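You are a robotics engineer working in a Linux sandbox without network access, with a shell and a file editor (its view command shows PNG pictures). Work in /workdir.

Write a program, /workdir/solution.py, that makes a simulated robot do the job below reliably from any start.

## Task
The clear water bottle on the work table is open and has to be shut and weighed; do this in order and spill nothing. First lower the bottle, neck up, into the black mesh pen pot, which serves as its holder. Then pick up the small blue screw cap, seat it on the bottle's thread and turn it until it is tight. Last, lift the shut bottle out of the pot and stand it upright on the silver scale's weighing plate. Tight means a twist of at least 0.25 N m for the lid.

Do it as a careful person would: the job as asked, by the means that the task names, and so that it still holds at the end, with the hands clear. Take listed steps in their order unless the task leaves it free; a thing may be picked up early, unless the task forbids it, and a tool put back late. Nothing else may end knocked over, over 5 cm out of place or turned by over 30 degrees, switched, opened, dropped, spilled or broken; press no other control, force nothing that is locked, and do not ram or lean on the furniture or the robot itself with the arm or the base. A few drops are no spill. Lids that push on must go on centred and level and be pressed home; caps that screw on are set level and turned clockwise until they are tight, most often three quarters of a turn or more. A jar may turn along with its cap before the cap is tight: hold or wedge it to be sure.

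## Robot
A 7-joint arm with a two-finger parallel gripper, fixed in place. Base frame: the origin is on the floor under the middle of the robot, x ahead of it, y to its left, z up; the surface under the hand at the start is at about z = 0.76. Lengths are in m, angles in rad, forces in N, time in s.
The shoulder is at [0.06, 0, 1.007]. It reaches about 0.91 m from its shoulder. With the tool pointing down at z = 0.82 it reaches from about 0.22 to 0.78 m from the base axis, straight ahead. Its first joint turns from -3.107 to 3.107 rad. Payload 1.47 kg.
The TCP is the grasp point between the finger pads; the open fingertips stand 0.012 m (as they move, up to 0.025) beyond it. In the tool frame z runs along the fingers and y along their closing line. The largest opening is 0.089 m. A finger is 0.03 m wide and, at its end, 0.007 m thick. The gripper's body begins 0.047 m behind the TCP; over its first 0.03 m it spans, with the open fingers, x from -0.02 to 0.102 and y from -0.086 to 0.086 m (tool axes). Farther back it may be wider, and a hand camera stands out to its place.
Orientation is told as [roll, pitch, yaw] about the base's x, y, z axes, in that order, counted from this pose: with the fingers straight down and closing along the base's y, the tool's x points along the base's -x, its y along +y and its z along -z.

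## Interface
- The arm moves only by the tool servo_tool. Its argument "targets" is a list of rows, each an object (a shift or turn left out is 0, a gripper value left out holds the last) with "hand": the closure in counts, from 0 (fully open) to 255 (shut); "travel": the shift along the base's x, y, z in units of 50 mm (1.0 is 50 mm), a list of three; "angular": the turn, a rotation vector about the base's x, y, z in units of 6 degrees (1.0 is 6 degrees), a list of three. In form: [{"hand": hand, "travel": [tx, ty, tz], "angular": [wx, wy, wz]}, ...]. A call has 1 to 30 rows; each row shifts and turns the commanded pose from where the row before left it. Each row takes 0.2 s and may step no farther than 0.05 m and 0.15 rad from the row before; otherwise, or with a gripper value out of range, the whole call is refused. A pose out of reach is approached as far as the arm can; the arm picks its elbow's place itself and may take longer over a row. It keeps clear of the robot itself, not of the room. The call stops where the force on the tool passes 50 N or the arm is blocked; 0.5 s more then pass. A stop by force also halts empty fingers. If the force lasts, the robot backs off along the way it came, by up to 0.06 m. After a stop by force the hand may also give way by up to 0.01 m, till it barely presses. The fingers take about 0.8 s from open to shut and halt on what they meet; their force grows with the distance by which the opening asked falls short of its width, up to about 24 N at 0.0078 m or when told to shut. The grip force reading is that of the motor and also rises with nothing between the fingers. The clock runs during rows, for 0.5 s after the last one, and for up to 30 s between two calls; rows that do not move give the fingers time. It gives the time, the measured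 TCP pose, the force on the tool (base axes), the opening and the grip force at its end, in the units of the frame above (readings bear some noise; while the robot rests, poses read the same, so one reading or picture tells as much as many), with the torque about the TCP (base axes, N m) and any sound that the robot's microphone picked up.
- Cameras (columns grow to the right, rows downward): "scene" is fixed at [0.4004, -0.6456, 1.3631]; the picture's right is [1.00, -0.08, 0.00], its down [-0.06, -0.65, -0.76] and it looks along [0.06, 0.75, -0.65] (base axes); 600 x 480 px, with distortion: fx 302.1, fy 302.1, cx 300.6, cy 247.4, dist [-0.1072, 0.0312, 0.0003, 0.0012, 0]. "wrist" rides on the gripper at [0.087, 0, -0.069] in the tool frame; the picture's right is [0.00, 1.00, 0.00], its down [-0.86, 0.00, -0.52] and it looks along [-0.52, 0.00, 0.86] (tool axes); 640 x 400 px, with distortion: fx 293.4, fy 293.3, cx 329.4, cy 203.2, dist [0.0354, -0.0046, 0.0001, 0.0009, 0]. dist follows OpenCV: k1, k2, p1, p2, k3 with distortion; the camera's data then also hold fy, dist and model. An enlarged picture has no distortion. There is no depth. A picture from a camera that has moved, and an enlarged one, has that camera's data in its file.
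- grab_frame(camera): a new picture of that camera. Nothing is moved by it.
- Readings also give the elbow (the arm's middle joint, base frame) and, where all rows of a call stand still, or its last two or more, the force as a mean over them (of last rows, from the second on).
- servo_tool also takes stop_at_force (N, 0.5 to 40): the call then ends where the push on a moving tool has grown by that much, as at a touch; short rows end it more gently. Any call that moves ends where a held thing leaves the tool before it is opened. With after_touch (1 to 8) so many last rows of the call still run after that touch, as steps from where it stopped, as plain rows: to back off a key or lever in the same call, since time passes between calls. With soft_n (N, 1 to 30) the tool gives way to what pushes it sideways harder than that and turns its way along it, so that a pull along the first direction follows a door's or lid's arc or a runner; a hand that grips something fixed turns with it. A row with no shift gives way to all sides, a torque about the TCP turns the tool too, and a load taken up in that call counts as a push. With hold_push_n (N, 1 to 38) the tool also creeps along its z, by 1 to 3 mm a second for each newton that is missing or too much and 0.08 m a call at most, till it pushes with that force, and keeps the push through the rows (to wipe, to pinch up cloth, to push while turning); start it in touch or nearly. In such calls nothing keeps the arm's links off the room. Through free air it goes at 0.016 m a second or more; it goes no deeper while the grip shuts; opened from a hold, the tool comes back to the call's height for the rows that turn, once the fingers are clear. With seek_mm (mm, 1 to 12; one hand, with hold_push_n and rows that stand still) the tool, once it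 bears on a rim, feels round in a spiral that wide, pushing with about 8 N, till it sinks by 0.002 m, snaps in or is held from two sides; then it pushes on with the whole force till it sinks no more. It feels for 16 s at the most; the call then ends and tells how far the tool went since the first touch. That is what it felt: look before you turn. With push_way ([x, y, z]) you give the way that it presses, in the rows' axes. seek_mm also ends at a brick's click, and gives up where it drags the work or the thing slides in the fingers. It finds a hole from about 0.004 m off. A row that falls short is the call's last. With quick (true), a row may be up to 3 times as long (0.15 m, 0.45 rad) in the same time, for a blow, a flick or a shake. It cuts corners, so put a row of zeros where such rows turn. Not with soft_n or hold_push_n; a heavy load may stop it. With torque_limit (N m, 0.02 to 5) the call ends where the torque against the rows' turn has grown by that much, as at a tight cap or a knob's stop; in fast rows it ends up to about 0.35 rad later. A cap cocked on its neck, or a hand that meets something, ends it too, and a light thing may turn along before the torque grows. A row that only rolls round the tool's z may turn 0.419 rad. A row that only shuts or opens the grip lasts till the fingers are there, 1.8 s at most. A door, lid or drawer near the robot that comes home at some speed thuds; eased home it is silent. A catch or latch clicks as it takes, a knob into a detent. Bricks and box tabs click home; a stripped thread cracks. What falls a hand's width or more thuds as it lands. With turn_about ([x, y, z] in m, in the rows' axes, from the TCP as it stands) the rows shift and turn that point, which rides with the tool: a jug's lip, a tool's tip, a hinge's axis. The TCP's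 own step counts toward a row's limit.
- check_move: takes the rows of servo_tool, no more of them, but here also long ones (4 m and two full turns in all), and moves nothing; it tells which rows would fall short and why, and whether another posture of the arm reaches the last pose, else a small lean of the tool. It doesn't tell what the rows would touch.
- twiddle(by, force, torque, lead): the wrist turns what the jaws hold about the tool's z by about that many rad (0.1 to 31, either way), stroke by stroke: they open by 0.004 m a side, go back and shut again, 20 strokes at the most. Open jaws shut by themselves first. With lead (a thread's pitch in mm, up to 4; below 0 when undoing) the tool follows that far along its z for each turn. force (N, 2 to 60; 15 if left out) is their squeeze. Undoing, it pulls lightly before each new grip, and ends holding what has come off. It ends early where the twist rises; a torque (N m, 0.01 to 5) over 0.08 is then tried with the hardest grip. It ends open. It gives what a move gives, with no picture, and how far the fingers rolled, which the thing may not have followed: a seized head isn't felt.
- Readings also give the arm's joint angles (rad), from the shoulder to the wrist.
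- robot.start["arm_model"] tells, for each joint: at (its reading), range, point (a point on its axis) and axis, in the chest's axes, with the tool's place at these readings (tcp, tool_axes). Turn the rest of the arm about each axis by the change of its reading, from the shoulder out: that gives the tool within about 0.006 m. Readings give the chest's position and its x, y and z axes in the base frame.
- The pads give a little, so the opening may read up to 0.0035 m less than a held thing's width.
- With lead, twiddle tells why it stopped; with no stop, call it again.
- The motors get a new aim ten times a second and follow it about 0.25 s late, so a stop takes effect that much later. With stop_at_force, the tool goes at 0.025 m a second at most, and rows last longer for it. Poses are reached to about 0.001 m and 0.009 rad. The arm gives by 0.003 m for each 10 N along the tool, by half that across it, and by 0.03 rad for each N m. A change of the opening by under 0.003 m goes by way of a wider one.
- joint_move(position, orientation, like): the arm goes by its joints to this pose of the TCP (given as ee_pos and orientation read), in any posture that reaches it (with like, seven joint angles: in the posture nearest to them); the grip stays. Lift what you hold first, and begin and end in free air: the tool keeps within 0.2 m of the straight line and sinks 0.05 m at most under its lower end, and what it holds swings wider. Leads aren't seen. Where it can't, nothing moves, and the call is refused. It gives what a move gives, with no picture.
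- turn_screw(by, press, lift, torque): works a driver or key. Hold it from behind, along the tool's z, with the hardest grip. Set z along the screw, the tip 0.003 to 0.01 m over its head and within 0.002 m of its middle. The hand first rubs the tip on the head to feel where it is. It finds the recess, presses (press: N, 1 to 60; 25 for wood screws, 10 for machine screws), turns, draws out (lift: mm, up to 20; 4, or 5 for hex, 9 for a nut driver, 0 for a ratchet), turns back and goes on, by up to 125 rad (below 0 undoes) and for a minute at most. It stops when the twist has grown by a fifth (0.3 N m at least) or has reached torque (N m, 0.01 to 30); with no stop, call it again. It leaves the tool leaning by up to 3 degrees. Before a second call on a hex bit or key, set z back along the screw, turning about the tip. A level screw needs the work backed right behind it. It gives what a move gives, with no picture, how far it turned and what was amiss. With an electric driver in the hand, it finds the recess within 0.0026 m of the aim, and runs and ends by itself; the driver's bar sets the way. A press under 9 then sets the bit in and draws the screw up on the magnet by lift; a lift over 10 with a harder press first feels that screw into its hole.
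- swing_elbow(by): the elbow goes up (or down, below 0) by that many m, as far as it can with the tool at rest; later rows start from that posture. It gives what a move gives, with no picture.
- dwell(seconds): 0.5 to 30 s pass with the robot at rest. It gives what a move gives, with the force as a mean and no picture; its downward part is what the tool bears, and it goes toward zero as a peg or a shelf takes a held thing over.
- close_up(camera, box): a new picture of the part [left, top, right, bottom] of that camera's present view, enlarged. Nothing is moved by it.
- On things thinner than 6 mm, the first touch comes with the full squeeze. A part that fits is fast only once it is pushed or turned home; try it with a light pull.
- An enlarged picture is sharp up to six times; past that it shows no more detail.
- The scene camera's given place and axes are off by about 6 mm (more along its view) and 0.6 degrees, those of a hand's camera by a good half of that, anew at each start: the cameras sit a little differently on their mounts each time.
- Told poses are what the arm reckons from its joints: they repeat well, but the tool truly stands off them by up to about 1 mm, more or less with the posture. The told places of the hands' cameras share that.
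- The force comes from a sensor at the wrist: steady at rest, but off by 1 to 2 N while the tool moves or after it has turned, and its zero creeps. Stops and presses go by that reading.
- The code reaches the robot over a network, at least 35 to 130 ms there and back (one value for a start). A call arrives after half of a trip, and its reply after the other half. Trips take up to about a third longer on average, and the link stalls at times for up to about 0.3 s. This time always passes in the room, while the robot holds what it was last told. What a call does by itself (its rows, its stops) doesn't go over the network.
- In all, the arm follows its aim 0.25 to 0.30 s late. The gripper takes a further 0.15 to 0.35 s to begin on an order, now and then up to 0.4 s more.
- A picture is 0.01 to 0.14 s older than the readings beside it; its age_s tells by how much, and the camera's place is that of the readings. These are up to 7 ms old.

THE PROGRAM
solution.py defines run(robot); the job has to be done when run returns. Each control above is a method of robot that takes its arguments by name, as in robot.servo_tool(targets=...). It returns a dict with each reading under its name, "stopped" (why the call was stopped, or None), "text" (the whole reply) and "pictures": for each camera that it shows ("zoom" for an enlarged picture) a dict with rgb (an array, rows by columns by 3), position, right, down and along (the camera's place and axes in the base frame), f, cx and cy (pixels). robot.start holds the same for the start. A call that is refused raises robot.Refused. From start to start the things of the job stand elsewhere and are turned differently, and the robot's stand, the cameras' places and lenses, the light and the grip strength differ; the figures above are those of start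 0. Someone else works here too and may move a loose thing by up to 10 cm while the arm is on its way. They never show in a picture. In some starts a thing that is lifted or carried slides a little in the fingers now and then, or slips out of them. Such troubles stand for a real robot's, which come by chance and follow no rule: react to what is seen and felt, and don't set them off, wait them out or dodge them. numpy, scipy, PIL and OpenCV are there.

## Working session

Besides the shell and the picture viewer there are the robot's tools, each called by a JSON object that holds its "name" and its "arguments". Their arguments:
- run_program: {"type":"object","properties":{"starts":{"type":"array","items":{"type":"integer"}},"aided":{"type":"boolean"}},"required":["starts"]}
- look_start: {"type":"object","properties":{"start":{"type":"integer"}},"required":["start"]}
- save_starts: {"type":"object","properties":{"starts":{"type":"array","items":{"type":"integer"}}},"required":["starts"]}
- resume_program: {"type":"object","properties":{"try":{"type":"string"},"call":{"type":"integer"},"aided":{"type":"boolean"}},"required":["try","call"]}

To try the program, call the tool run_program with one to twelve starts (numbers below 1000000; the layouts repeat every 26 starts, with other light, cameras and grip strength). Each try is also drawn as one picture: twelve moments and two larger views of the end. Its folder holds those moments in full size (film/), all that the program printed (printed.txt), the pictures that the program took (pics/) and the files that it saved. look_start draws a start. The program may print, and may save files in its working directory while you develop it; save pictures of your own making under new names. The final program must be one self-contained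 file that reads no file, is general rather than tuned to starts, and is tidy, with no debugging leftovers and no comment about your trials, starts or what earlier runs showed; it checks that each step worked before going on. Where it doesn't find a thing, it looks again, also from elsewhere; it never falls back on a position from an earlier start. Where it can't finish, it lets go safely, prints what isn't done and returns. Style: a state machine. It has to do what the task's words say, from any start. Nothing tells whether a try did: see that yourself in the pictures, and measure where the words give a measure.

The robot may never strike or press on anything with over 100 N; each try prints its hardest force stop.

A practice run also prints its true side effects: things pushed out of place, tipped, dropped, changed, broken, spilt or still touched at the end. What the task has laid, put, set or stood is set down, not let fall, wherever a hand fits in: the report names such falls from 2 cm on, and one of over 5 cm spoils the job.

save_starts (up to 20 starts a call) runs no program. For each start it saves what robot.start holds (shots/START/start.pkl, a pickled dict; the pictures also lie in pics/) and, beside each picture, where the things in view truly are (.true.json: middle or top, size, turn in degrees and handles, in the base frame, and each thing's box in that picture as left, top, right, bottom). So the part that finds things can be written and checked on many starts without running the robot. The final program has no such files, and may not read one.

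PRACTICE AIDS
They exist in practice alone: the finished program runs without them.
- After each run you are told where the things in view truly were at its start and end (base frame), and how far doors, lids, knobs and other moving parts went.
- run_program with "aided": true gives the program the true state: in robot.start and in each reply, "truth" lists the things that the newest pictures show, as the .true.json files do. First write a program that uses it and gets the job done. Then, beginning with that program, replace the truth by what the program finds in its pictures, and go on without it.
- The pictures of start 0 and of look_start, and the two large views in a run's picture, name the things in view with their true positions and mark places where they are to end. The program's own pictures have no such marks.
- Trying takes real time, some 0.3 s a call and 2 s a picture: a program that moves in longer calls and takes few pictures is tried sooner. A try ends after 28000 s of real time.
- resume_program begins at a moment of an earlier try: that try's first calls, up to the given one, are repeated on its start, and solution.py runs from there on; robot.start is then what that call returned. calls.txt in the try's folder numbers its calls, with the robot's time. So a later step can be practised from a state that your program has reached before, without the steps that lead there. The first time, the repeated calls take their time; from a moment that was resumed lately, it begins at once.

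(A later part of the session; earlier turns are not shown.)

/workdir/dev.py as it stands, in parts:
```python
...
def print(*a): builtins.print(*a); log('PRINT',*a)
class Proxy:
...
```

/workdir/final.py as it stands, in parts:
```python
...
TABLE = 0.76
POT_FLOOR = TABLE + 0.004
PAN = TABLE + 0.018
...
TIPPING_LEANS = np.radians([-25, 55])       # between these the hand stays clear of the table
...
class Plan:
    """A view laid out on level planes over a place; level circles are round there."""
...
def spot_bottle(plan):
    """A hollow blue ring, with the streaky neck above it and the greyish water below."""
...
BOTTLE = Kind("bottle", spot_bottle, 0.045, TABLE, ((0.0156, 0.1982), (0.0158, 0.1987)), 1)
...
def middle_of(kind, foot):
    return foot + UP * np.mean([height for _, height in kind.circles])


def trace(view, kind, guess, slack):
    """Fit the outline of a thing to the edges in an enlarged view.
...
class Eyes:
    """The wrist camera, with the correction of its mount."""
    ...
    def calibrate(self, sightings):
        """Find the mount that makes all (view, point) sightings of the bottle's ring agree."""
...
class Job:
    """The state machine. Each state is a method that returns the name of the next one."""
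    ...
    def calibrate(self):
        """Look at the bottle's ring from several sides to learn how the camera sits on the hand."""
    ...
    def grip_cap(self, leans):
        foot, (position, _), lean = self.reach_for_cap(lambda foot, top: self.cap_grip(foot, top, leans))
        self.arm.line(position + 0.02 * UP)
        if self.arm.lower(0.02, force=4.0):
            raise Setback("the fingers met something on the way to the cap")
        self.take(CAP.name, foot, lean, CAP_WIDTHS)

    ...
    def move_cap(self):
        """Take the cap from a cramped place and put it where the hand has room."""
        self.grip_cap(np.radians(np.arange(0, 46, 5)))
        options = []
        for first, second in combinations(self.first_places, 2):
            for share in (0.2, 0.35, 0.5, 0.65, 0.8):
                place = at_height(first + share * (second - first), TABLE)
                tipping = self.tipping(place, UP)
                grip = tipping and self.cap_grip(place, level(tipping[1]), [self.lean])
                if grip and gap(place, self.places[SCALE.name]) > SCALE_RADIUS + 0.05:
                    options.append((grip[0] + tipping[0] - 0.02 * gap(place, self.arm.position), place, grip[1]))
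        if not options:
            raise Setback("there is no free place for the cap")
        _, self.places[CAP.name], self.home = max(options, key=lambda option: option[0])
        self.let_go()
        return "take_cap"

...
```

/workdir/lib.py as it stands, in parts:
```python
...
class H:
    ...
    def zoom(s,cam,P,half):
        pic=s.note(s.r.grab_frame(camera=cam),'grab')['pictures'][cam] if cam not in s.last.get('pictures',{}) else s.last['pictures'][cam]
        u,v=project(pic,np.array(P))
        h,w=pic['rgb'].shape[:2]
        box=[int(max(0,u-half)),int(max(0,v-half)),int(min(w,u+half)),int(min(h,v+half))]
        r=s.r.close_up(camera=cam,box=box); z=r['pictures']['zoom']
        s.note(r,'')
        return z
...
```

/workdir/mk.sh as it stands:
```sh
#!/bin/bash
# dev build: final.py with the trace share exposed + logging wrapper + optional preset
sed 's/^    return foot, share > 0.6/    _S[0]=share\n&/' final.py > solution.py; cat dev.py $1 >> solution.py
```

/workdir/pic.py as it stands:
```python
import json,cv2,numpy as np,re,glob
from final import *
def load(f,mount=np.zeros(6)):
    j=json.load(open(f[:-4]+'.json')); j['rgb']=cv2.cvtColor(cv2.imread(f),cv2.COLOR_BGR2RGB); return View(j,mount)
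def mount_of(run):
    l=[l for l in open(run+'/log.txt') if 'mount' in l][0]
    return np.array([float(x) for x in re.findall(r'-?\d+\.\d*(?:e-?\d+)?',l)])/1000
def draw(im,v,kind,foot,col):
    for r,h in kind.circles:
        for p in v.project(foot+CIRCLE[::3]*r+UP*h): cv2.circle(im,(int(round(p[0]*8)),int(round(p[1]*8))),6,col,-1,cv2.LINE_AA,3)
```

```bash
cd /workdir && python - <<'E'
s=open('final.py').read()
a='        self.grip_cap(np.radians(np.arange(0, 46, 5)))\n'
assert a in s
s=s.replace(a,'        self.grip_cap(np.linspace(0, TIPPING_LEANS[1], 12))\n')
open('final.py','w').write(s)
E
cat > mkpreset.py <<'E'
# mkpreset.py run bottle_xy pot_xy scale_xy cap_xy : preset that goes on from "bottle in pot, cap loose"
import sys
from pic import *
run=sys.argv[1]; b,p,s,c=[np.array(eval(a)) for a in sys.argv[2:6]]
zs=sorted(glob.glob(f'runs/{run}/pics/*zoom.png'))[1:5]; si=[]
for f in zs:
    v=load(f); w=load(sorted(g for g in glob.glob(f'runs/{run}/pics/*wrist.png') if g<f)[-1])
    g=spot_bottle(Plan(w,np.array([*b,TABLE]),0.1))[0][1]
    foot,ok=trace(v,BOTTLE,g,0.004); print(f,ok,foot)
    if ok: si.append((v,middle_of(BOTTLE,foot)))
e=Eyes(None); e.calibrate(si); print(e.mount*1000)
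open('preset.py','w').write(f'''
def run(robot):
    j=Job(Proxy(robot)); j.done=1
    j.eyes.mount=np.array({e.mount.tolist()}); j.eyes.calibrated=True
    j.places={{'bottle':np.array([{p[0]},{p[1]},POT_FLOOR]),'pot':np.array([{p[0]},{p[1]},TABLE]),'scale':np.array([{s[0]},{s[1]},PAN]),'cap':np.array([{c[0]},{c[1]},TABLE])}}
    j.first_places=[np.array([{b[0]},{b[1]},TABLE]),j.places['pot'],j.places['cap'],j.places['scale']]
    j.run()
''')
E
python mkpreset.py 049_start3004 "(-0.007,0.563)" "(0.267,0.617)" "(0.43,0.386)" "(0.15,0.298)" && ./mk.sh preset.py
```

```text
runs/049_start3004/pics/012_zoom.png True [-0.01400017  0.56625698  0.75962044]
runs/049_start3004/pics/015_zoom.png True [-0.01148197  0.55898238  0.76111624]
runs/049_start3004/pics/019_zoom.png True [-0.00676465  0.56977125  0.76044975]
runs/049_start3004/pics/022_zoom.png True [-0.01341724  0.56628331  0.7605693 ]
[ 4.2763623   1.81368217  1.79893358  2.51079093 -4.22840653 -1.35004502]
```

{"name": "resume_program", "arguments": {"try": "049_start3004", "call": 71, "aided": true}}

```text
start 3004: the program ran to its end; ended at 214 s after 115 calls; force stops 0; side effects: none; picture: runs/050_start3004/film.png
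truly, at the start (base frame, m): water bottle middle [-0.007, 0.563, 0.866], turned -97.0 degrees; pen pot middle [0.267, 0.619, 0.809], turned 120.0 degrees; kitchen scale pan top [0.43, 0.386, 0.778], turned 0.0 degrees; lid middle [0.15, 0.298, 0.766], turned 0.0 degrees; kraft box right lip tab middle [-0.043, 0.631, 0.821], turned to 90.0 degrees (shut 90.0, open 0.0); kraft box right lid flap middle [-0.038, 0.677, 0.827], turned to 77.0 degrees (shut 90.0, open 0.0); kraft box lid lip middle [-0.13, 0.615, 0.824], turned to 79.0 degrees (shut 90.0, open 0.0); kraft box right side wall middle [-0.044, 0.678, 0.801], turned to 90.0 degrees (shut 90.0, open 0.0); kraft box front wall middle [-0.13, 0.621, 0.801], turned to 90.5 degrees (shut 90.0, open 0.0); kraft box lid middle [-0.13, 0.677, 0.843], turned to 90.6 degrees (shut 90.0, open 0.0)
truly, at the end (base frame, m): water bottle middle [0.267, 0.616, 0.87], turned -123.0 degrees; pen pot middle [0.267, 0.619, 0.809], turned 120.0 degrees; kitchen scale pan top [0.43, 0.386, 0.778], turned 0.0 degrees; kraft box right lip tab middle [-0.043, 0.631, 0.821], turned to 90.0 degrees (shut 90.0, open 0.0); lid middle [0.08, 0.527, 0.766], turned -166.0 degrees; kraft box right lid flap middle [-0.038, 0.677, 0.827], turned to 77.0 degrees (shut 90.0, open 0.0); kraft box lid lip middle [-0.13, 0.615, 0.824], turned to 79.0 degrees (shut 90.0, open 0.0); kraft box right side wall middle [-0.044, 0.678, 0.801], turned to 90.0 degrees (shut 90.0, open 0.0); kraft box lid middle [-0.13, 0.677, 0.843], turned to 90.6 degrees (shut 90.0, open 0.0); kraft box front wall middle [-0.13, 0.621, 0.801], turned to 90.5 degrees (shut 90.0, open 0.0)
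truly, parts that move: kraft box right lip tab turns from 90 (shut) to 0 (open) degrees: 90 at the start, 90 to 90 on the way, 90 at the end; kraft box right lid flap turns from 90 (shut) to 0 (open) degrees: 77 at the start, 77 to 77 on the way, 77 at the end; kraft box lid lip turns from 90 (shut) to 0 (open) degrees: 79 at the start, 79 to 79 on the way, 79 at the end; kraft box right side wall turns from 90 (shut) to 0 (open) degrees: 90 at the start, 90 to 90 on the way, 90 at the end; kraft box front wall turns from 90 (shut) to 0 (open) degrees: 90.5 at the start, 90.5 to 90.5 on the way, 90.5 at the end; kraft box lid turns from 90 (shut) to 0 (open) degrees: 90.6 at the start, 90.6 to 90.6 on the way, 90.6 at the end; kitchen scale tare button slides from 0 (shut) to 2 (open) mm: -0 at the start, -0 to -0 on the way, -0 at the end; kraft box right front flap turns from 90 (shut) to 0 (open) degrees: 90 at the start, 90 to 90 on the way, 90 at the end
tip_cap: the arm does not reach its pose
recover: a pose is out of reach
recover: a pose is out of reach
recover: a pose is out of reach
recover: a pose is out of reach
recover: a pose is out of reach
recover: a pose is out of reach
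recover: a pose is out of reach
recover: a pose is out of reach
recover: a pose is out of reach
recover: a pose is out of reach
recover: a pose is out of reach
recover: a pose is out of reach
recover: a pose is out of reach
recover: a pose is out of reach
recover: a pose is out of reach
recover: a pose is out of reach
recover: a pose is out of reach
recover: a pose is out of reach
recover: a pose is out of reach
recover: a pose is out of reach
recover: a pose is out of reach
recover: a pose is out of reach
recover: a pose is out of reach
recover: a pose is out of reach
recover: a pose is out of reach
recover: a pose is out of reach
recover: a pose is out of reach
recover: a pose is out of reach
recover: a pose is out of reach
recover: a pose is out of reach
recover: a pose is out of reach
recover: a pose is out of reach
recover: a pose is out of reach
recover: a pose is out of reach
recover: a pose is out of reach
recover: a pose is out of reach
recover: a pose is out of reach
recover: a pose is out of reach
recover: a pose is out of reach
recover: a pose is out of reach
recover: a pose is out of reach
recover: a pose is out of reach
could not get clear: a pose is out of reach
Not done: the cap is not on its thread; the cap is not run down; the cap is not tight; the bottle is not on the scale.
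```

```bash
cd /workdir && ls && cat mk.sh && cat lg.sh && cat preset.py && wc -l final.py && diff final.py final_v7.py
```

```text
c1.py
data.py
dev.py
drops.py
e1.py
e10.py
e11.py
e2.py
e3.py
e4.py
e5.py
e6.py
e7.py
e8.py
e9.py
edit1.py
edit2.py
exp_faults.py
exp_side.py
final.py
final_v1.py
final_v2.py
final_v3.py
final_v4.py
final_v5.py
final_v6.py
final_v7.py
h1.py
h2.py
h3.py
held.pkl
kin.py
layouts.py
lg.sh
lib.py
log.txt
mk.sh
mkpreset.py
mont.py
mounts.pkl
obs.pkl
pic.py
pics
preset.py
preset1006.py
preset102.py
preset102b.py
preset102c.py
preset_probe.py
runs
sc.pkl
sc.py
sc2.py
sc3.py
sc4.pkl
sc4.py
sc5.py
sc6.py
see.py
shots
show.py
slides.py
solution.py
start0
summ.py
summ2.py
t1.py
t2.py
t3.py
t4.py
t5.py
t6.py
t7.py
t8.py
t9.py
t_cover.py
t_cramped.py
t_held.py
t_held2.py
t_held3.py
t_side.py
v
#!/bin/bash
# dev build: final.py with the trace share exposed + logging wrapper + optional preset
sed 's/^    return foot, share > 0.6/    _S[0]=share\n&/' final.py > solution.py; cat dev.py $1 >> solution.py
#!/bin/bash
# lg.sh run-prefix from-pattern
f=$(ls -d runs/$1* | head -1)/log.txt
sed -n "/${2:-.}/,\$p" $f | sed 's/ o=\[[^]]*\]//; s/; the command.*//; s/: the force on the tool changed by as much as was asked//' | cut -c1-${3:-200}

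def run(robot):
    j=Job(Proxy(robot)); j.done=1
    j.eyes.mount=np.array([0.004276362299025566, 0.001813682171808917, 0.001798933583903513, 0.0025107909335425273, -0.004228406532662137, -0.0013500450241600015]); j.eyes.calibrated=True
    j.places={'bottle':np.array([0.267,0.617,POT_FLOOR]),'pot':np.array([0.267,0.617,TABLE]),'scale':np.array([0.43,0.386,PAN]),'cap':np.array([0.15,0.298,TABLE])}
    j.first_places=[np.array([-0.007,0.563,TABLE]),j.places['pot'],j.places['cap'],j.places['scale']]
    j.run()
1194 final.py
956c956
<         self.grip_cap(np.linspace(0, TIPPING_LEANS[1], 12))
---
>         self.grip_cap(np.radians(np.arange(0, 46, 5)))
```

```bash
cd /workdir && sed -n 1,620p final.py
```

```text
"""Stand the open water bottle in the pen pot, screw its cap on, and put it on the scale.

The job is a state machine (class Job). The things are found in the pictures by their
build, and measured closely with the wrist camera right before the hand goes for them.
Every contact is made under a force guard and checked by height, opening or load.
"""

from collections import Counter, defaultdict, namedtuple
from contextlib import suppress
from itertools import combinations

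import cv2
import numpy as np
from scipy.optimize import least_squares
from scipy.spatial.transform import Rotation

UP = np.array([0.0, 0.0, 1.0])
FLAT = np.array([1.0, 1.0, 0.0])

# The robot (m, rad).
SHOULDER = np.array([0.06, 0.0, 1.007])
WRIST_BACK, WRIST_ASIDE = 0.247, 0.076      # the wrist joint, seen from the TCP
WRIST_RANGE = (0.14, 0.630)                 # its usable distance from the shoulder
FINGERTIP = 0.025                           # beyond the TCP, with the fingers nearly shut
FINGER_HALF_WIDTH = 0.015
TOOL_AT_ZERO = np.diag([-1.0, 1.0, -1.0])
HAND_BALLS = np.array([                     # x, y, z and radius, in the tool frame
    [0.087, 0, -0.07, 0.025], [-0.05, 0, -0.10, 0.03], [0, 0.06, -0.04, 0.026],
    [0, -0.06, -0.04, 0.026], [0, 0.033, 0.005, 0.018], [0, -0.033, 0.005, 0.018],
    [0, 0, -0.10, 0.055], [0, 0, -0.17, 0.045], [0, 0, -0.25, 0.05]])
NECK_WIDTHS, CAP_WIDTHS = (0.022, 0.036), (0.028, 0.035)       # openings that tell of a hold
OPEN, AROUND, LOOSE, ON_TOP, SHUT = 0, 100, 130, 188, 255      # closures, in counts

# The things (m): heights above the foot of each, and what they stand on.
TABLE = 0.76
POT_FLOOR = TABLE + 0.004
PAN = TABLE + 0.018
POT_RIM = TABLE + 0.098
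POT_RADIUS, SCALE_RADIUS = 0.041, 0.13
CAP_RADIUS, CAP_HEIGHT = 0.016, 0.013
NECK_GRIP = 0.189                           # where the fingertips take the bottle
LIP = 0.213
CAP_SEATED = 0.2066                         # the cap's lower edge, set on the thread
CAP_TOP = 0.2165                            # its top, screwed down
THREAD_LEAD = 0.003 / (2 * np.pi)           # per rad
CLEAR = TABLE + 0.27                        # the empty hand passes over everything
CARRY = POT_RIM + 0.025                     # the foot of a carried bottle
HAND_ROOM = 0.19                            # the hand can rise this far from the bottle

TIPPING_LEANS = np.radians([-25, 55])       # between these the hand stays clear of the table
SEATING_OFFSETS = (0, 0, 0, 0.0015, -0.0015, 0.003, -0.003)    # of the aim, attempt by attempt
SNUG, TIGHT, TWIST_MARGIN = 0.09, 0.25, 0.06                   # N m
LIGHT_PUSH, HARD_PUSH = 14.0, 44.5          # N on the cap, to keep the bottle from turning along


class Setback(Exception):
    """A step did not work out; the job takes stock and tries again."""


class OutOfReach(Setback):
    """The arm could not take a pose."""


class Slip(Setback):
    """The robot stopped because what it held has left the fingers."""


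# ---------------------------------------------------------------- geometry

def turn(vector):
    return Rotation.from_rotvec(vector).as_matrix()


def turn_between(first, second):
    return Rotation.from_matrix(second @ first.T).as_rotvec()


def level(angle):
    return np.array([np.cos(angle), np.sin(angle), 0.0])


def azimuth(point):
    return np.arctan2(point[1] - SHOULDER[1], point[0] - SHOULDER[0])


def gap(first, second):
    return np.linalg.norm((first - second) * FLAT)


def at_height(point, z):
    return np.array([point[0], point[1], z])


def swivels_across(foot, top, most):
    """The swivels, up to the most, at which the fingers close across a cap whose top faces that way."""
    if top[2]:
        return np.radians(np.arange(-most, most + 1, 15))
    along = (np.arctan2(top[1], top[0]) - azimuth(foot)) % np.pi
    return [swivel for swivel in (along, along - np.pi) if abs(swivel) <= np.radians(most)]


def tool_axes(heading, lean):
    """The fingers point down, leaning toward the heading; the camera is on that side."""
    x = np.cos(lean) * level(heading) + np.sin(lean) * UP
    z = np.sin(lean) * level(heading) - np.cos(lean) * UP
    return np.column_stack([x, np.cross(z, x), z])


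def placing(tool_point, target, axes):
    """The pose with these axes that brings a point of the tool frame to the target."""
    return target - axes @ tool_point, axes


def in_reach(position, axes):
    z = axes[:, 2]
    wrist = position - WRIST_BACK * z - SHOULDER
    along = wrist @ z
    across = np.linalg.norm(wrist - along * z)
    return WRIST_RANGE[0] < np.hypot(along, across - WRIST_ASIDE) < WRIST_RANGE[1]


def least_lean(targets, ahead=FINGERTIP, swivel=0.0):
    """The least lean at which the point that far ahead of the TCP reaches all targets."""
    for lean in np.radians(np.arange(0, 61, 2)):
        if all(in_reach(*placing(ahead * UP, target, tool_axes(azimuth(target) + swivel, lean)))
               for target in targets):
            return lean
    raise OutOfReach("a thing is out of reach")


def pointing(target, distance):
    """A pose whose fingers point at the target from that far, clear of all things."""
    distance = max(distance, CLEAR - target[2])
    axes = tool_axes(azimuth(target), least_lean([target], distance))
    position = target - distance * axes[:, 2]
    return at_height(position, max(position[2], CLEAR)), axes


def clearance(position, axes, top, radius):
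    """How far the hand keeps from an upright cylinder with that top and radius."""
    offsets = position + HAND_BALLS[:, :3] @ axes.T - top
    return (np.maximum(np.linalg.norm(offsets * FLAT, axis=1) - radius, offsets[:, 2]) - HAND_BALLS[:, 3]).min()


# ---------------------------------------------------------------- pictures

class View:
    """A picture, split into lightness and two hues, with the camera that took it."""

    def __init__(self, picture, mount=np.zeros(6)):
        self.told_position = np.array(picture["position"], float)
        self.told_axes = np.array([picture[key] for key in ("right", "down", "along")], float)
        self.focal = np.array([picture["f"], picture.get("fy", picture["f"])], float)
        self.middle = np.array([picture["cx"], picture["cy"]], float)
        self.lens = picture.get("dist")
        self.remount(mount)
        red, green, blue = np.log(np.asarray(picture["rgb"], np.float32) + 12).transpose(2, 0, 1)
        self.size = np.array(red.shape[::-1])
        self.light, self.blue, self.green = (
            image - np.median(image) for image in ((red + green + blue) / 3, blue - red, green - red))

    def remount(self, mount):
        """Correct the told camera by a shift and a turn in its own axes."""
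        self.position = self.told_position + mount[:3] @ self.told_axes
        self.axes = turn(mount[3:]) @ self.told_axes

    def local(self, points):
        return (points - self.position) @ self.axes.T

    def project(self, points):
        local = self.local(points)
        depth = np.maximum(local[..., 2], 1e-3)
        x, y = (np.clip(local[..., k] / depth, -1.6, 1.6) for k in (0, 1))
        if self.lens is not None:
            k1, k2, p1, p2, k3 = self.lens
            r2 = x * x + y * y
            gain = 1 + r2 * (k1 + r2 * (k2 + r2 * k3))
            x, y = (x * gain + 2 * p1 * x * y + p2 * (r2 + 2 * x * x),
                    y * gain + 2 * p2 * x * y + p1 * (r2 + 2 * y * y))
        return np.stack([x, y], -1) * self.focal + self.middle

    def shows(self, points):
        pixels = self.project(points)
        return np.all((pixels > 4) & (pixels < self.size - 5), -1)


def sample(image, pixels):
    return cv2.remap(image, pixels.astype(np.float32), None, cv2.INTER_LINEAR,
                     borderMode=cv2.BORDER_REPLICATE)


def blurred(image, sigma):
    return cv2.GaussianBlur(image, (0, 0), sigma)


class Plan:
    """A view laid out on level planes over a place; level circles are round there."""

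    STEP = 0.002

    def __init__(self, view, place, reach):
        self.view, self.base = view, place[2]
        ticks = np.arange(-reach, reach, self.STEP)
        self.xy = np.dstack(np.meshgrid(ticks, ticks)) + place[:2]

    def points(self, height):
        return np.dstack([self.xy, np.full(self.xy.shape[:2], self.base + height)])

    def lay(self, image, height):
        return sample(image, self.view.project(self.points(height)))

    def band(self, laid, inner, outer):
        """The mean over a ring round each point."""
        n = int(outer / self.STEP) + 1
        radius = np.hypot(*np.mgrid[-n:n + 1, -n:n + 1]) * self.STEP
        inside = np.minimum(outer - radius, radius - inner if inner else 1)
        kernel = np.clip(inside / self.STEP + 0.5, 0, 1).astype(np.float32)
        return cv2.filter2D(laid, -1, kernel / kernel.sum(), borderType=cv2.BORDER_REPLICATE)

    def contrast(self, image, height, ring, *others):
        """By how much one ring round each point stands out from all the others."""
        laid = self.lay(image, height)
        rest = np.max([self.band(laid, *other) for other in others], axis=0)
        return np.maximum(self.band(laid, *ring) - rest, 0)

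    def peaks(self, score, height, count=3):
        score = score * self.view.shows(self.points(height))
        top = (score >= cv2.dilate(score, np.ones((15, 15)))) & (score > 0)
        values, places = score[top], self.xy[top]
        return [(values[k], at_height(places[k], self.base)) for k in np.argsort(-values)[:count]]


def spot_cap(plan):
    """A small, deep blue disc."""
    blue = np.clip(plan.view.blue, 0.2, 1.0)
    return plan.peaks(plan.contrast(blue, 0.010, (0, 0.014), (0.022, 0.032)), 0.010)


def spot_bottle(plan):
    """A hollow blue ring, with the streaky neck above it and the greyish water below."""
    view = plan.view
    ring = plan.contrast(np.clip(view.blue, 0, 0.7), 0.199, (0.0125, 0.0165), (0.019, 0.023), (0, 0.008))
    water = plan.contrast(np.clip(view.blue, -0.1, 0.25), 0.138, (0, 0.028), (0.035, 0.045))
    streaks = np.minimum(np.abs(view.light - blurred(view.light, 1.5)), 0.1)
    neck = plan.contrast(streaks, 0.207, (0.008, 0.016), (0.020, 0.028))
    return plan.peaks(np.cbrt(ring * water * neck), 0.199)


def spot_shut_bottle(plan):
    """The cap's blue disc, at the height of the bottle's top."""
    blue = np.clip(plan.view.blue, 0.2, 1.0)
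    return plan.peaks(plan.contrast(blue, 0.208, (0, 0.014), (0.023, 0.030)), 0.208)


def spot_pot(plan):
    """A dark floor with a dark rim above it."""
    dark = np.clip(-plan.view.light, 0, 1.0)
    floor = plan.contrast(dark, 0.004, (0, 0.034), (0.046, 0.056))
    rim = plan.contrast(dark, 0.096, (0.037, 0.041), (0.044, 0.048))
    return plan.peaks(np.sqrt(floor * rim), 0.05)


def frame(middle, half, corner, count):
    """Points on the straight sides of a rectangle, and their normals, as complex numbers."""
    along = np.linspace(-1, 1, count)
    upright, across = half.real + 1j * along * (half.imag - corner), along * (half.real - corner) + 1j * half.imag
    return middle + np.concatenate([upright, -upright, across, -across]), np.repeat([1, 1j], 2 * count)


def spot_scale(plan):
    """The edges of a plate, a display and a round, dark button; gives the middle of the pan."""
    view, button = plan.view, 0.055 - 0.104j
    plate, display = frame(-0.018j, 0.0845 + 0.1095j, 0.02, 12), frame(-0.104j, 0.031 + 0.012j, 0.004, 5)

    # The squared slope tells the direction of an edge, whichever of its sides is the brighter.
    laid = [blurred(plan.lay(image, 0), 0.7) for image in (view.light, 0.7 * view.blue, view.green)]
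    slopes = np.array([cv2.Sobel(image, -1, 1, 0) + 1j * cv2.Sobel(image, -1, 0, 1) for image in laid])
    power, shown = (np.abs(slopes) ** 2).sum(0), view.shows(plan.points(0))
    if not shown.any():
        return []
    edges = (slopes ** 2).sum(0) * shown / (power + max(4 * np.median(power[shown]), 1e-3))
    edges = np.dstack([edges.real, edges.imag]).astype(np.float32)

    y, x = np.mgrid[-7:8, -7:8] * plan.STEP
    ring = np.exp(-((np.hypot(x, y) - 0.0095) / 0.002) ** 2)
    ring = ring / ring.sum() * np.exp(2j * np.arctan2(y, x))
    roundness = cv2.filter2D(edges[..., 0], -1, ring.real) + cv2.filter2D(edges[..., 1], -1, ring.imag)
    darkness = np.minimum(10 * plan.contrast(-view.light, 0, (0, 0.009), (0.012, 0.016)), 1)
    edges = blurred(edges, 1.0)
    spins = np.exp(1j * np.radians(np.arange(0, 360, 1.5)))[:, None]

    def agreement(pans, points, normals):
        cells = (pans + points * spins - complex(*plan.xy[0, 0])) / plan.STEP
        found = sample(edges, np.dstack([cells.real, cells.imag])) @ [1, 1j]
        return np.maximum((found / (normals * spins) ** 2).real.mean(1), 0)

    fits = []
    for likeness, seed in plan.peaks(darkness * roundness, 0, 30):
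        pans = complex(*seed[:2]) - button * spins
        score = agreement(pans, *plate) * np.sqrt(agreement(pans, *display) * likeness)
        pan = pans[score.argmax(), 0]
        fits.append((score.max(), np.array([pan.real, pan.imag, plan.base])))
    return sorted(fits, key=lambda fit: -fit[0])[:3]


# A kind of thing: its finder, the score that is sure, the height of its foot on the
# table, the level circles (radius, height) whose hull is its outline in a picture, and the
# side on which that outline is clear (1: toward the camera, -1: away from it, 0: all round).
Kind = namedtuple("Kind", "name spot sure_score base circles side")
BOTTLE = Kind("bottle", spot_bottle, 0.045, TABLE, ((0.0156, 0.1982), (0.0158, 0.1987)), 1)
SHUT_BOTTLE = Kind("shut bottle", spot_shut_bottle, 0.3, TABLE, ((0.0157, 0.1983), (0.0151, 0.2135)), -1)
CAP = Kind("cap", spot_cap, 0.45, TABLE, ((0.0159, 0.0), (0.0151, 0.0105)), 0)
UPTURNED_CAP = CAP._replace(circles=((0.0157, 0.0112),))
POT = Kind("pot", spot_pot, 0.48, TABLE, ((0.0397, 0.0), (0.0409, 0.096)), -1)
SCALE = Kind("scale", spot_scale, 0.27, PAN, ((0.1, 0.0),), 0)

CIRCLE = np.array([level(angle) for angle in np.radians(np.arange(0, 360, 1.5))])
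OUTWARD = CIRCLE[::4, :2]


def middle_of(kind, foot):
    return foot + UP * np.mean([height for _, height in kind.circles])


def trace(view, kind, guess, slack):
    """Fit the outline of a thing to the edges in an enlarged view.

    Returns the place of its foot, and whether most of the outline lies on an edge.
    The height of the foot is held to that of the guess within about the slack.
    """
    image = blurred(np.clip(-view.light, -0.2, 1.2) if kind.name == POT.name else np.clip(view.blue, 0, 1.2), 1.0)
    model = np.concatenate([CIRCLE * radius + UP * height for radius, height in kind.circles])
    foot = guess
    for width in (0.0025, 0.0015, 0.001, 0.0007):
        pixels = view.project(foot + model)
        outermost = (pixels @ OUTWARD.T).argmax(0)
        ray = view.position - middle_of(kind, foot)
        clear = kind.side * CIRCLE[outermost % len(CIRCLE)] @ ray > -0.13 * ray[2]
        used = clear & view.shows(foot + model[outermost])
        if used.sum() < 20:
            return foot, False
        points, normals, starts = model[outermost[used]], OUTWARD[used], pixels[outermost[used]]
        scale = view.focal[0] / view.local(middle_of(kind, foot))[2]
        steps = np.arange(-int(width * scale) - 3, int(width * scale) + 4)
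        profile = sample(image, starts[:, None] + steps[:, None] * normals[:, None])
        drop = cv2.blur(profile[:, :-4] - profile[:, 4:], (3, 1))
        edges = starts + steps[2 + drop.argmax(1), None] * normals
        weight = np.clip(drop.max(1) / 0.3, 0, 1)

        def misses(place):
            return ((view.project(place + points) - edges) * normals).sum(1) / scale

        def costs(place):
            return np.append(np.arctan(misses(place) / 0.0004) * weight, (place[2] - guess[2]) / slack)

        foot = least_squares(costs, foot, x_scale=0.001).x
    share = np.mean((np.abs(misses(foot)) < 0.0005) & (weight > 0.25))
    return foot, share > 0.6 and abs(foot[2] - guess[2]) < 0.012


def is_upturned(view, foot):
    """Whether the cap shows a narrow rim round a dark hollow, and not its even top."""
    def rings(radii):
        return sample(view.light, view.project(foot + UP * CAP_HEIGHT + radii[:, None, None] * CIRCLE))
    return np.median(rings(np.linspace(0.0125, 0.0145, 5)).max(0) - rings(np.linspace(0.009, 0.0115, 6)).min(0)) > 0.65


def trace_lying_cap(view, guess):
    """Fit a cap that lies on its side to the blue patch in an enlarged view; returns as trace_cap does."""
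    count, patches, sizes, _ = cv2.connectedComponentsWithStats((blurred(view.blue, 1.0) > 0.45).astype(np.uint8))
    if count < 2:
        return guess, False, UP
    patch = patches == 1 + sizes[1:, cv2.CC_STAT_AREA].argmax()
    extent = (np.argwhere(patch)[:, ::-1] @ OUTWARD.T).max(0)
    scale, radius, half = view.focal[0] / view.local(guess)[2], 0.0154, 0.0054

    def pixels(pose, circles):
        points = np.concatenate([CIRCLE * size + UP * along for size, along in circles])
        axes = turn(pose[2] * UP) @ turn([0, np.pi / 2, 0])
        return view.project(points @ axes.T + at_height(pose, guess[2] + radius))

    def misses(pose):
        return ((pixels(pose, ((radius, -half), (radius, half))) @ OUTWARD.T).max(0) - extent) / scale

    fits = [least_squares(misses, [*guess[:2], heading], x_scale=[0.001, 0.001, 0.1]) for heading in (0, 1, 2)]
    fit = min(fits, key=lambda fit: fit.cost)
    foot, axis = at_height(fit.x, guess[2]), level(fit.x[2])
    near = np.copysign(1, axis @ (view.position - foot))
    near_face = sample(view.light, pixels(fit.x, [(size, near * half) for size in (0.003, 0.006, 0.009)])[None])
    hollow = np.median(near_face) < np.percentile(view.light[patch], 75) - 0.4
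    return foot, np.abs(fit.fun).mean() < 0.001, axis * (-near if hollow else near)


def trace_cap(view, guess, slack):
    """The foot of the loose cap, whether it fits, and the way that its top faces."""
    foot, fits = trace(view, CAP, guess, slack)
    upturned = is_upturned(view, foot)
    if upturned:
        foot, fits = trace(view, UPTURNED_CAP, guess, slack)
    if not fits:
        return trace_lying_cap(view, guess)
    return foot, True, -UP if upturned else UP


class Eyes:
    """The wrist camera, with the correction of its mount."""

    def __init__(self, robot):
        self.robot = robot
        self.mount = np.zeros(6)
        self.calibrated = False
        self.zoom = None            # the last enlarged view
        self.cap_top = UP           # the way that the loose cap's top faced at the last look

    def look(self):
        return View(self.robot.grab_frame(camera="wrist")["pictures"]["wrist"], self.mount)

    def spot(self, view, kind, near, reach=0.2):
        """The likeliest places of a thing, each with its score as a share of a sure one."""
        return [(score / kind.sure_score, foot) for score, foot in kind.spot(Plan(view, near, reach))]

    def enlarge(self, view, kind, foot):
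        middle = middle_of(kind, foot)
        radius = 2.0 * max(radius for radius, _ in kind.circles)
        half = np.clip(view.focal[0] * radius / view.local(middle)[2], 34, 190) * np.array([1.6, 1])
        corner = np.clip(view.project(middle) - half, 0, view.size - 2 * half)
        box = [int(value) for value in (*corner, *(corner + 2 * half))]
        self.zoom = View(self.robot.close_up(camera="wrist", box=box)["pictures"]["zoom"], self.mount)
        return self.zoom

    def measure(self, kind, near):
        """The foot of the thing, if it stands within about 0.15 m of that place, else None."""
        view, slack = self.look(), 0.0007 if self.calibrated else 0.004
        if kind is SCALE:
            return next((foot for score, foot in self.spot(view, kind, near, 0.3) if score > 1), None)
        for score, guess in self.spot(view, kind, near):
            if score > 0.5:
                zoom = self.enlarge(view, kind, guess)
                if kind is CAP:
                    foot, fits, self.cap_top = trace_cap(zoom, guess, slack)
                else:
                    foot, fits = trace(zoom, kind, guess, slack)
                if fits:
                    return foot
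        return None

    def calibrate(self, sightings):
        """Find the mount that makes all (view, point) sightings of the bottle's ring agree."""
        seen = [(view, view.local(point)) for view, point in sightings]
        first = at_height(sightings[0][1], middle_of(BOTTLE, UP * TABLE)[2])

        def costs(values):
            mount, shift = values[:6], values[6:]
            rows = [mount / np.repeat([0.003, 0.005], 3), [shift[2] / 0.0007]]
            for view, local in seen:
                view.remount(mount)
                miss, ray = view.local(first + shift) - local, local / np.linalg.norm(local)
                rows += [np.cross(miss, ray) / 0.0003, [miss @ ray / 0.001]]
            return np.concatenate(rows)

        fit = least_squares(costs, np.zeros(9), x_scale=0.001)
        if np.abs(fit.fun).max() > 4:
            raise Setback("the looks at the bottle don't agree")
        self.mount, self.calibrated = fit.x[:6], True


# ---------------------------------------------------------------- motion

def eased(count):
    u = np.linspace(0, 1, count + 1)[1:]
    return 0.4 * u + 0.6 * u * u * (3 - 2 * u)


def row_count(distance, angle, speed, spin):
    return int(max(2, np.ceil(distance / speed / 0.2), np.ceil(angle / spin / 0.2)))


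class Arm:
    """Moves the tool to absolute poses, keeping track of the commanded one."""

    def __init__(self, robot):
        self.robot = robot
        self.reading = robot.start
        self.position, self.axes = self.measured()

    def measured(self):
        axes = Rotation.from_euler("xyz", self.reading["orientation"]).as_matrix() @ TOOL_AT_ZERO
        return np.array(self.reading["ee_pos"], float), axes

    def point(self, tool_point):
        position, axes = self.measured()
        return position + axes @ tool_point

    def follow(self, poses, hand=None, **guards):
        """Go through the poses. True if one of the guards ended the move."""
        for first in range(0, len(poses), 30):
            rows, start = [], self.position
            for position, axes in poses[first:first + 30]:
                rows.append({"travel": ((position - self.position) / 0.05).tolist(),
                             "angular": (np.degrees(turn_between(self.axes, axes)) / 6).tolist(),
                             **({} if hand is None else {"hand": hand})})
                self.position, self.axes = position, axes
            self.reading = self.robot.servo_tool(targets=rows, **guards)
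            why = self.reading["stopped"]
            if not why:
                if "out of reach" in self.reading["text"]:
                    self.position, self.axes = self.measured()
                    raise OutOfReach("a pose is out of reach")
                continue
            if "line" in why:
                way = (self.position - start) / max(np.linalg.norm(self.position - start), 1e-9)
                self.position = start + way * ((self.measured()[0] - start) @ way)
            else:
                self.position, self.axes = self.measured()
            if guards and "asked" in why:
                return True
            raise (Slip if "left the tool" in why else Setback)(why)
        return False

    def leg(self, start, end, speed, spin, pivot):
        """Poses that take a point of the tool frame along a straight line."""
        first, last = (position + axes @ pivot for position, axes in (start, end))
        twist = turn_between(start[1], end[1])
        count = row_count(np.linalg.norm(end[0] - start[0]), np.linalg.norm(twist), speed, spin)
        return [placing(pivot, first + k * (last - first), turn(k * twist) @ start[1]) for k in eased(count)]

    def line(self, position, axes=None, speed=0.1, spin=0.5, pivot=np.zeros(3), **options):
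        end = position, self.axes if axes is None else axes
        return self.follow(self.leg((self.position, self.axes), end, speed, spin, pivot), **options)

    def shift(self, by, **options):
        return self.line(self.position + by, **options)

    def swing(self, position, axes, speed=0.16, hand=None):
        """Go round the base to a pose in free air, and make sure of being there."""
        def polar(position, axes):
            angle = azimuth(position)
            twist = turn_between(tool_axes(0, 0), turn(-angle * UP) @ axes)
            return np.array([gap(position, SHOULDER), angle, position[2], *twist])

        start, end = polar(self.position, self.axes), polar(position, axes)
        change = end - start
        distance = np.linalg.norm(change[:3] * [1, max(start[0], end[0]), 1])
        count = row_count(distance, abs(change[1]) + np.linalg.norm(change[3:]), speed, 0.55)
        poses = [(at_height(SHOULDER + radius * level(angle), z), turn(angle * UP) @ turn(twist) @ tool_axes(0, 0))
                 for radius, angle, z, *twist in start + eased(count)[:, None] * change]
        self.follow(poses, hand)
        for _ in range(3):
            if self.is_at(position, axes):
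                return
            self.position, self.axes = self.measured()
            self.line(position, axes)
        raise OutOfReach("the arm does not reach its pose")

    def approach(self, position, axes, speed=0.16):
        """Swing toward a pose for a look; it will do to get as near as the arm can."""
        with suppress(OutOfReach):
            self.swing(position, axes, speed)

    def is_at(self, position, axes):
        now = self.measured()
        return np.linalg.norm(now[0] - position) < 0.006 and np.linalg.norm(turn_between(now[1], axes)) < 0.03

    def repose(self, position, axes):
        """Go by the joints to a pose, into the plain posture with the elbow up. False if refused."""
        angles = Rotation.from_matrix(axes @ TOOL_AT_ZERO).as_euler("xyz")
        try:
            self.reading = self.robot.joint_move(position=position.tolist(), orientation=angles.tolist(),
                                                 like=[float(azimuth(position)), -0.5, 0, 1.8, 0, 1.2, 0])
        except self.robot.Refused:
            return False
        self.position, self.axes = (position, axes) if self.is_at(position, axes) else self.measured()
        return True

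    def rise(self, z=CLEAR, **options):
        """Go up to that height at least, drawing in as far as the arm's reach demands."""
        position = at_height(self.position, max(z, self.position[2]))
        while not in_reach(position, self.axes) and gap(position, SHOULDER) > 0.4:
            position = position - 0.005 * level(azimuth(position))
        if options or self.position[2] < z:
            self.line(position, **options)

    def hand(self, closure):
        """Set the fingers; returns their opening."""
        self.follow([(self.position, self.axes)], closure)
        return self.reading["opening"]

    def push(self):
        """The upward force on the tool, at rest."""
        self.reading = self.robot.dwell(seconds=0.5)
        return self.reading["contact_force"][2]

    def twist(self):
        """The torque about the vertical that opposes a clockwise turn, as last read."""
        return self.reading["torque"][2]

    def lower(self, depth, force=3.0):
        """Go down by that much at most. True if something was touched."""
        return self.shift(-depth * UP, speed=0.05, stop_at_force=force)


# ---------------------------------------------------------------- the job

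class Job:
    """The state machine. Each state is a method that returns the name of the next one."""

    STEPS = ("the bottle is not in the pot", "the cap is not on its thread", "the cap is not run down",
             "the cap is not tight", "the bottle is not on the scale")
    MOST_VISITS = 14

    def __init__(self, robot):
        self.robot = robot
        self.arm, self.eyes = Arm(robot), Eyes(robot)
        self.done = 0               # how many of the STEPS are behind
        self.places = {}            # the foot of each thing, where it was last seen
        self.not_at = defaultdict(list)     # where each was looked for in vain
        self.first_places = []      # where the things stood at first; the table lies between these
        self.held = None            # the name of the thing in the hand
        self.held_foot = None       # its foot, in the tool frame
        self.lean = 0.0             # the lean of the tool that keeps it upright
```

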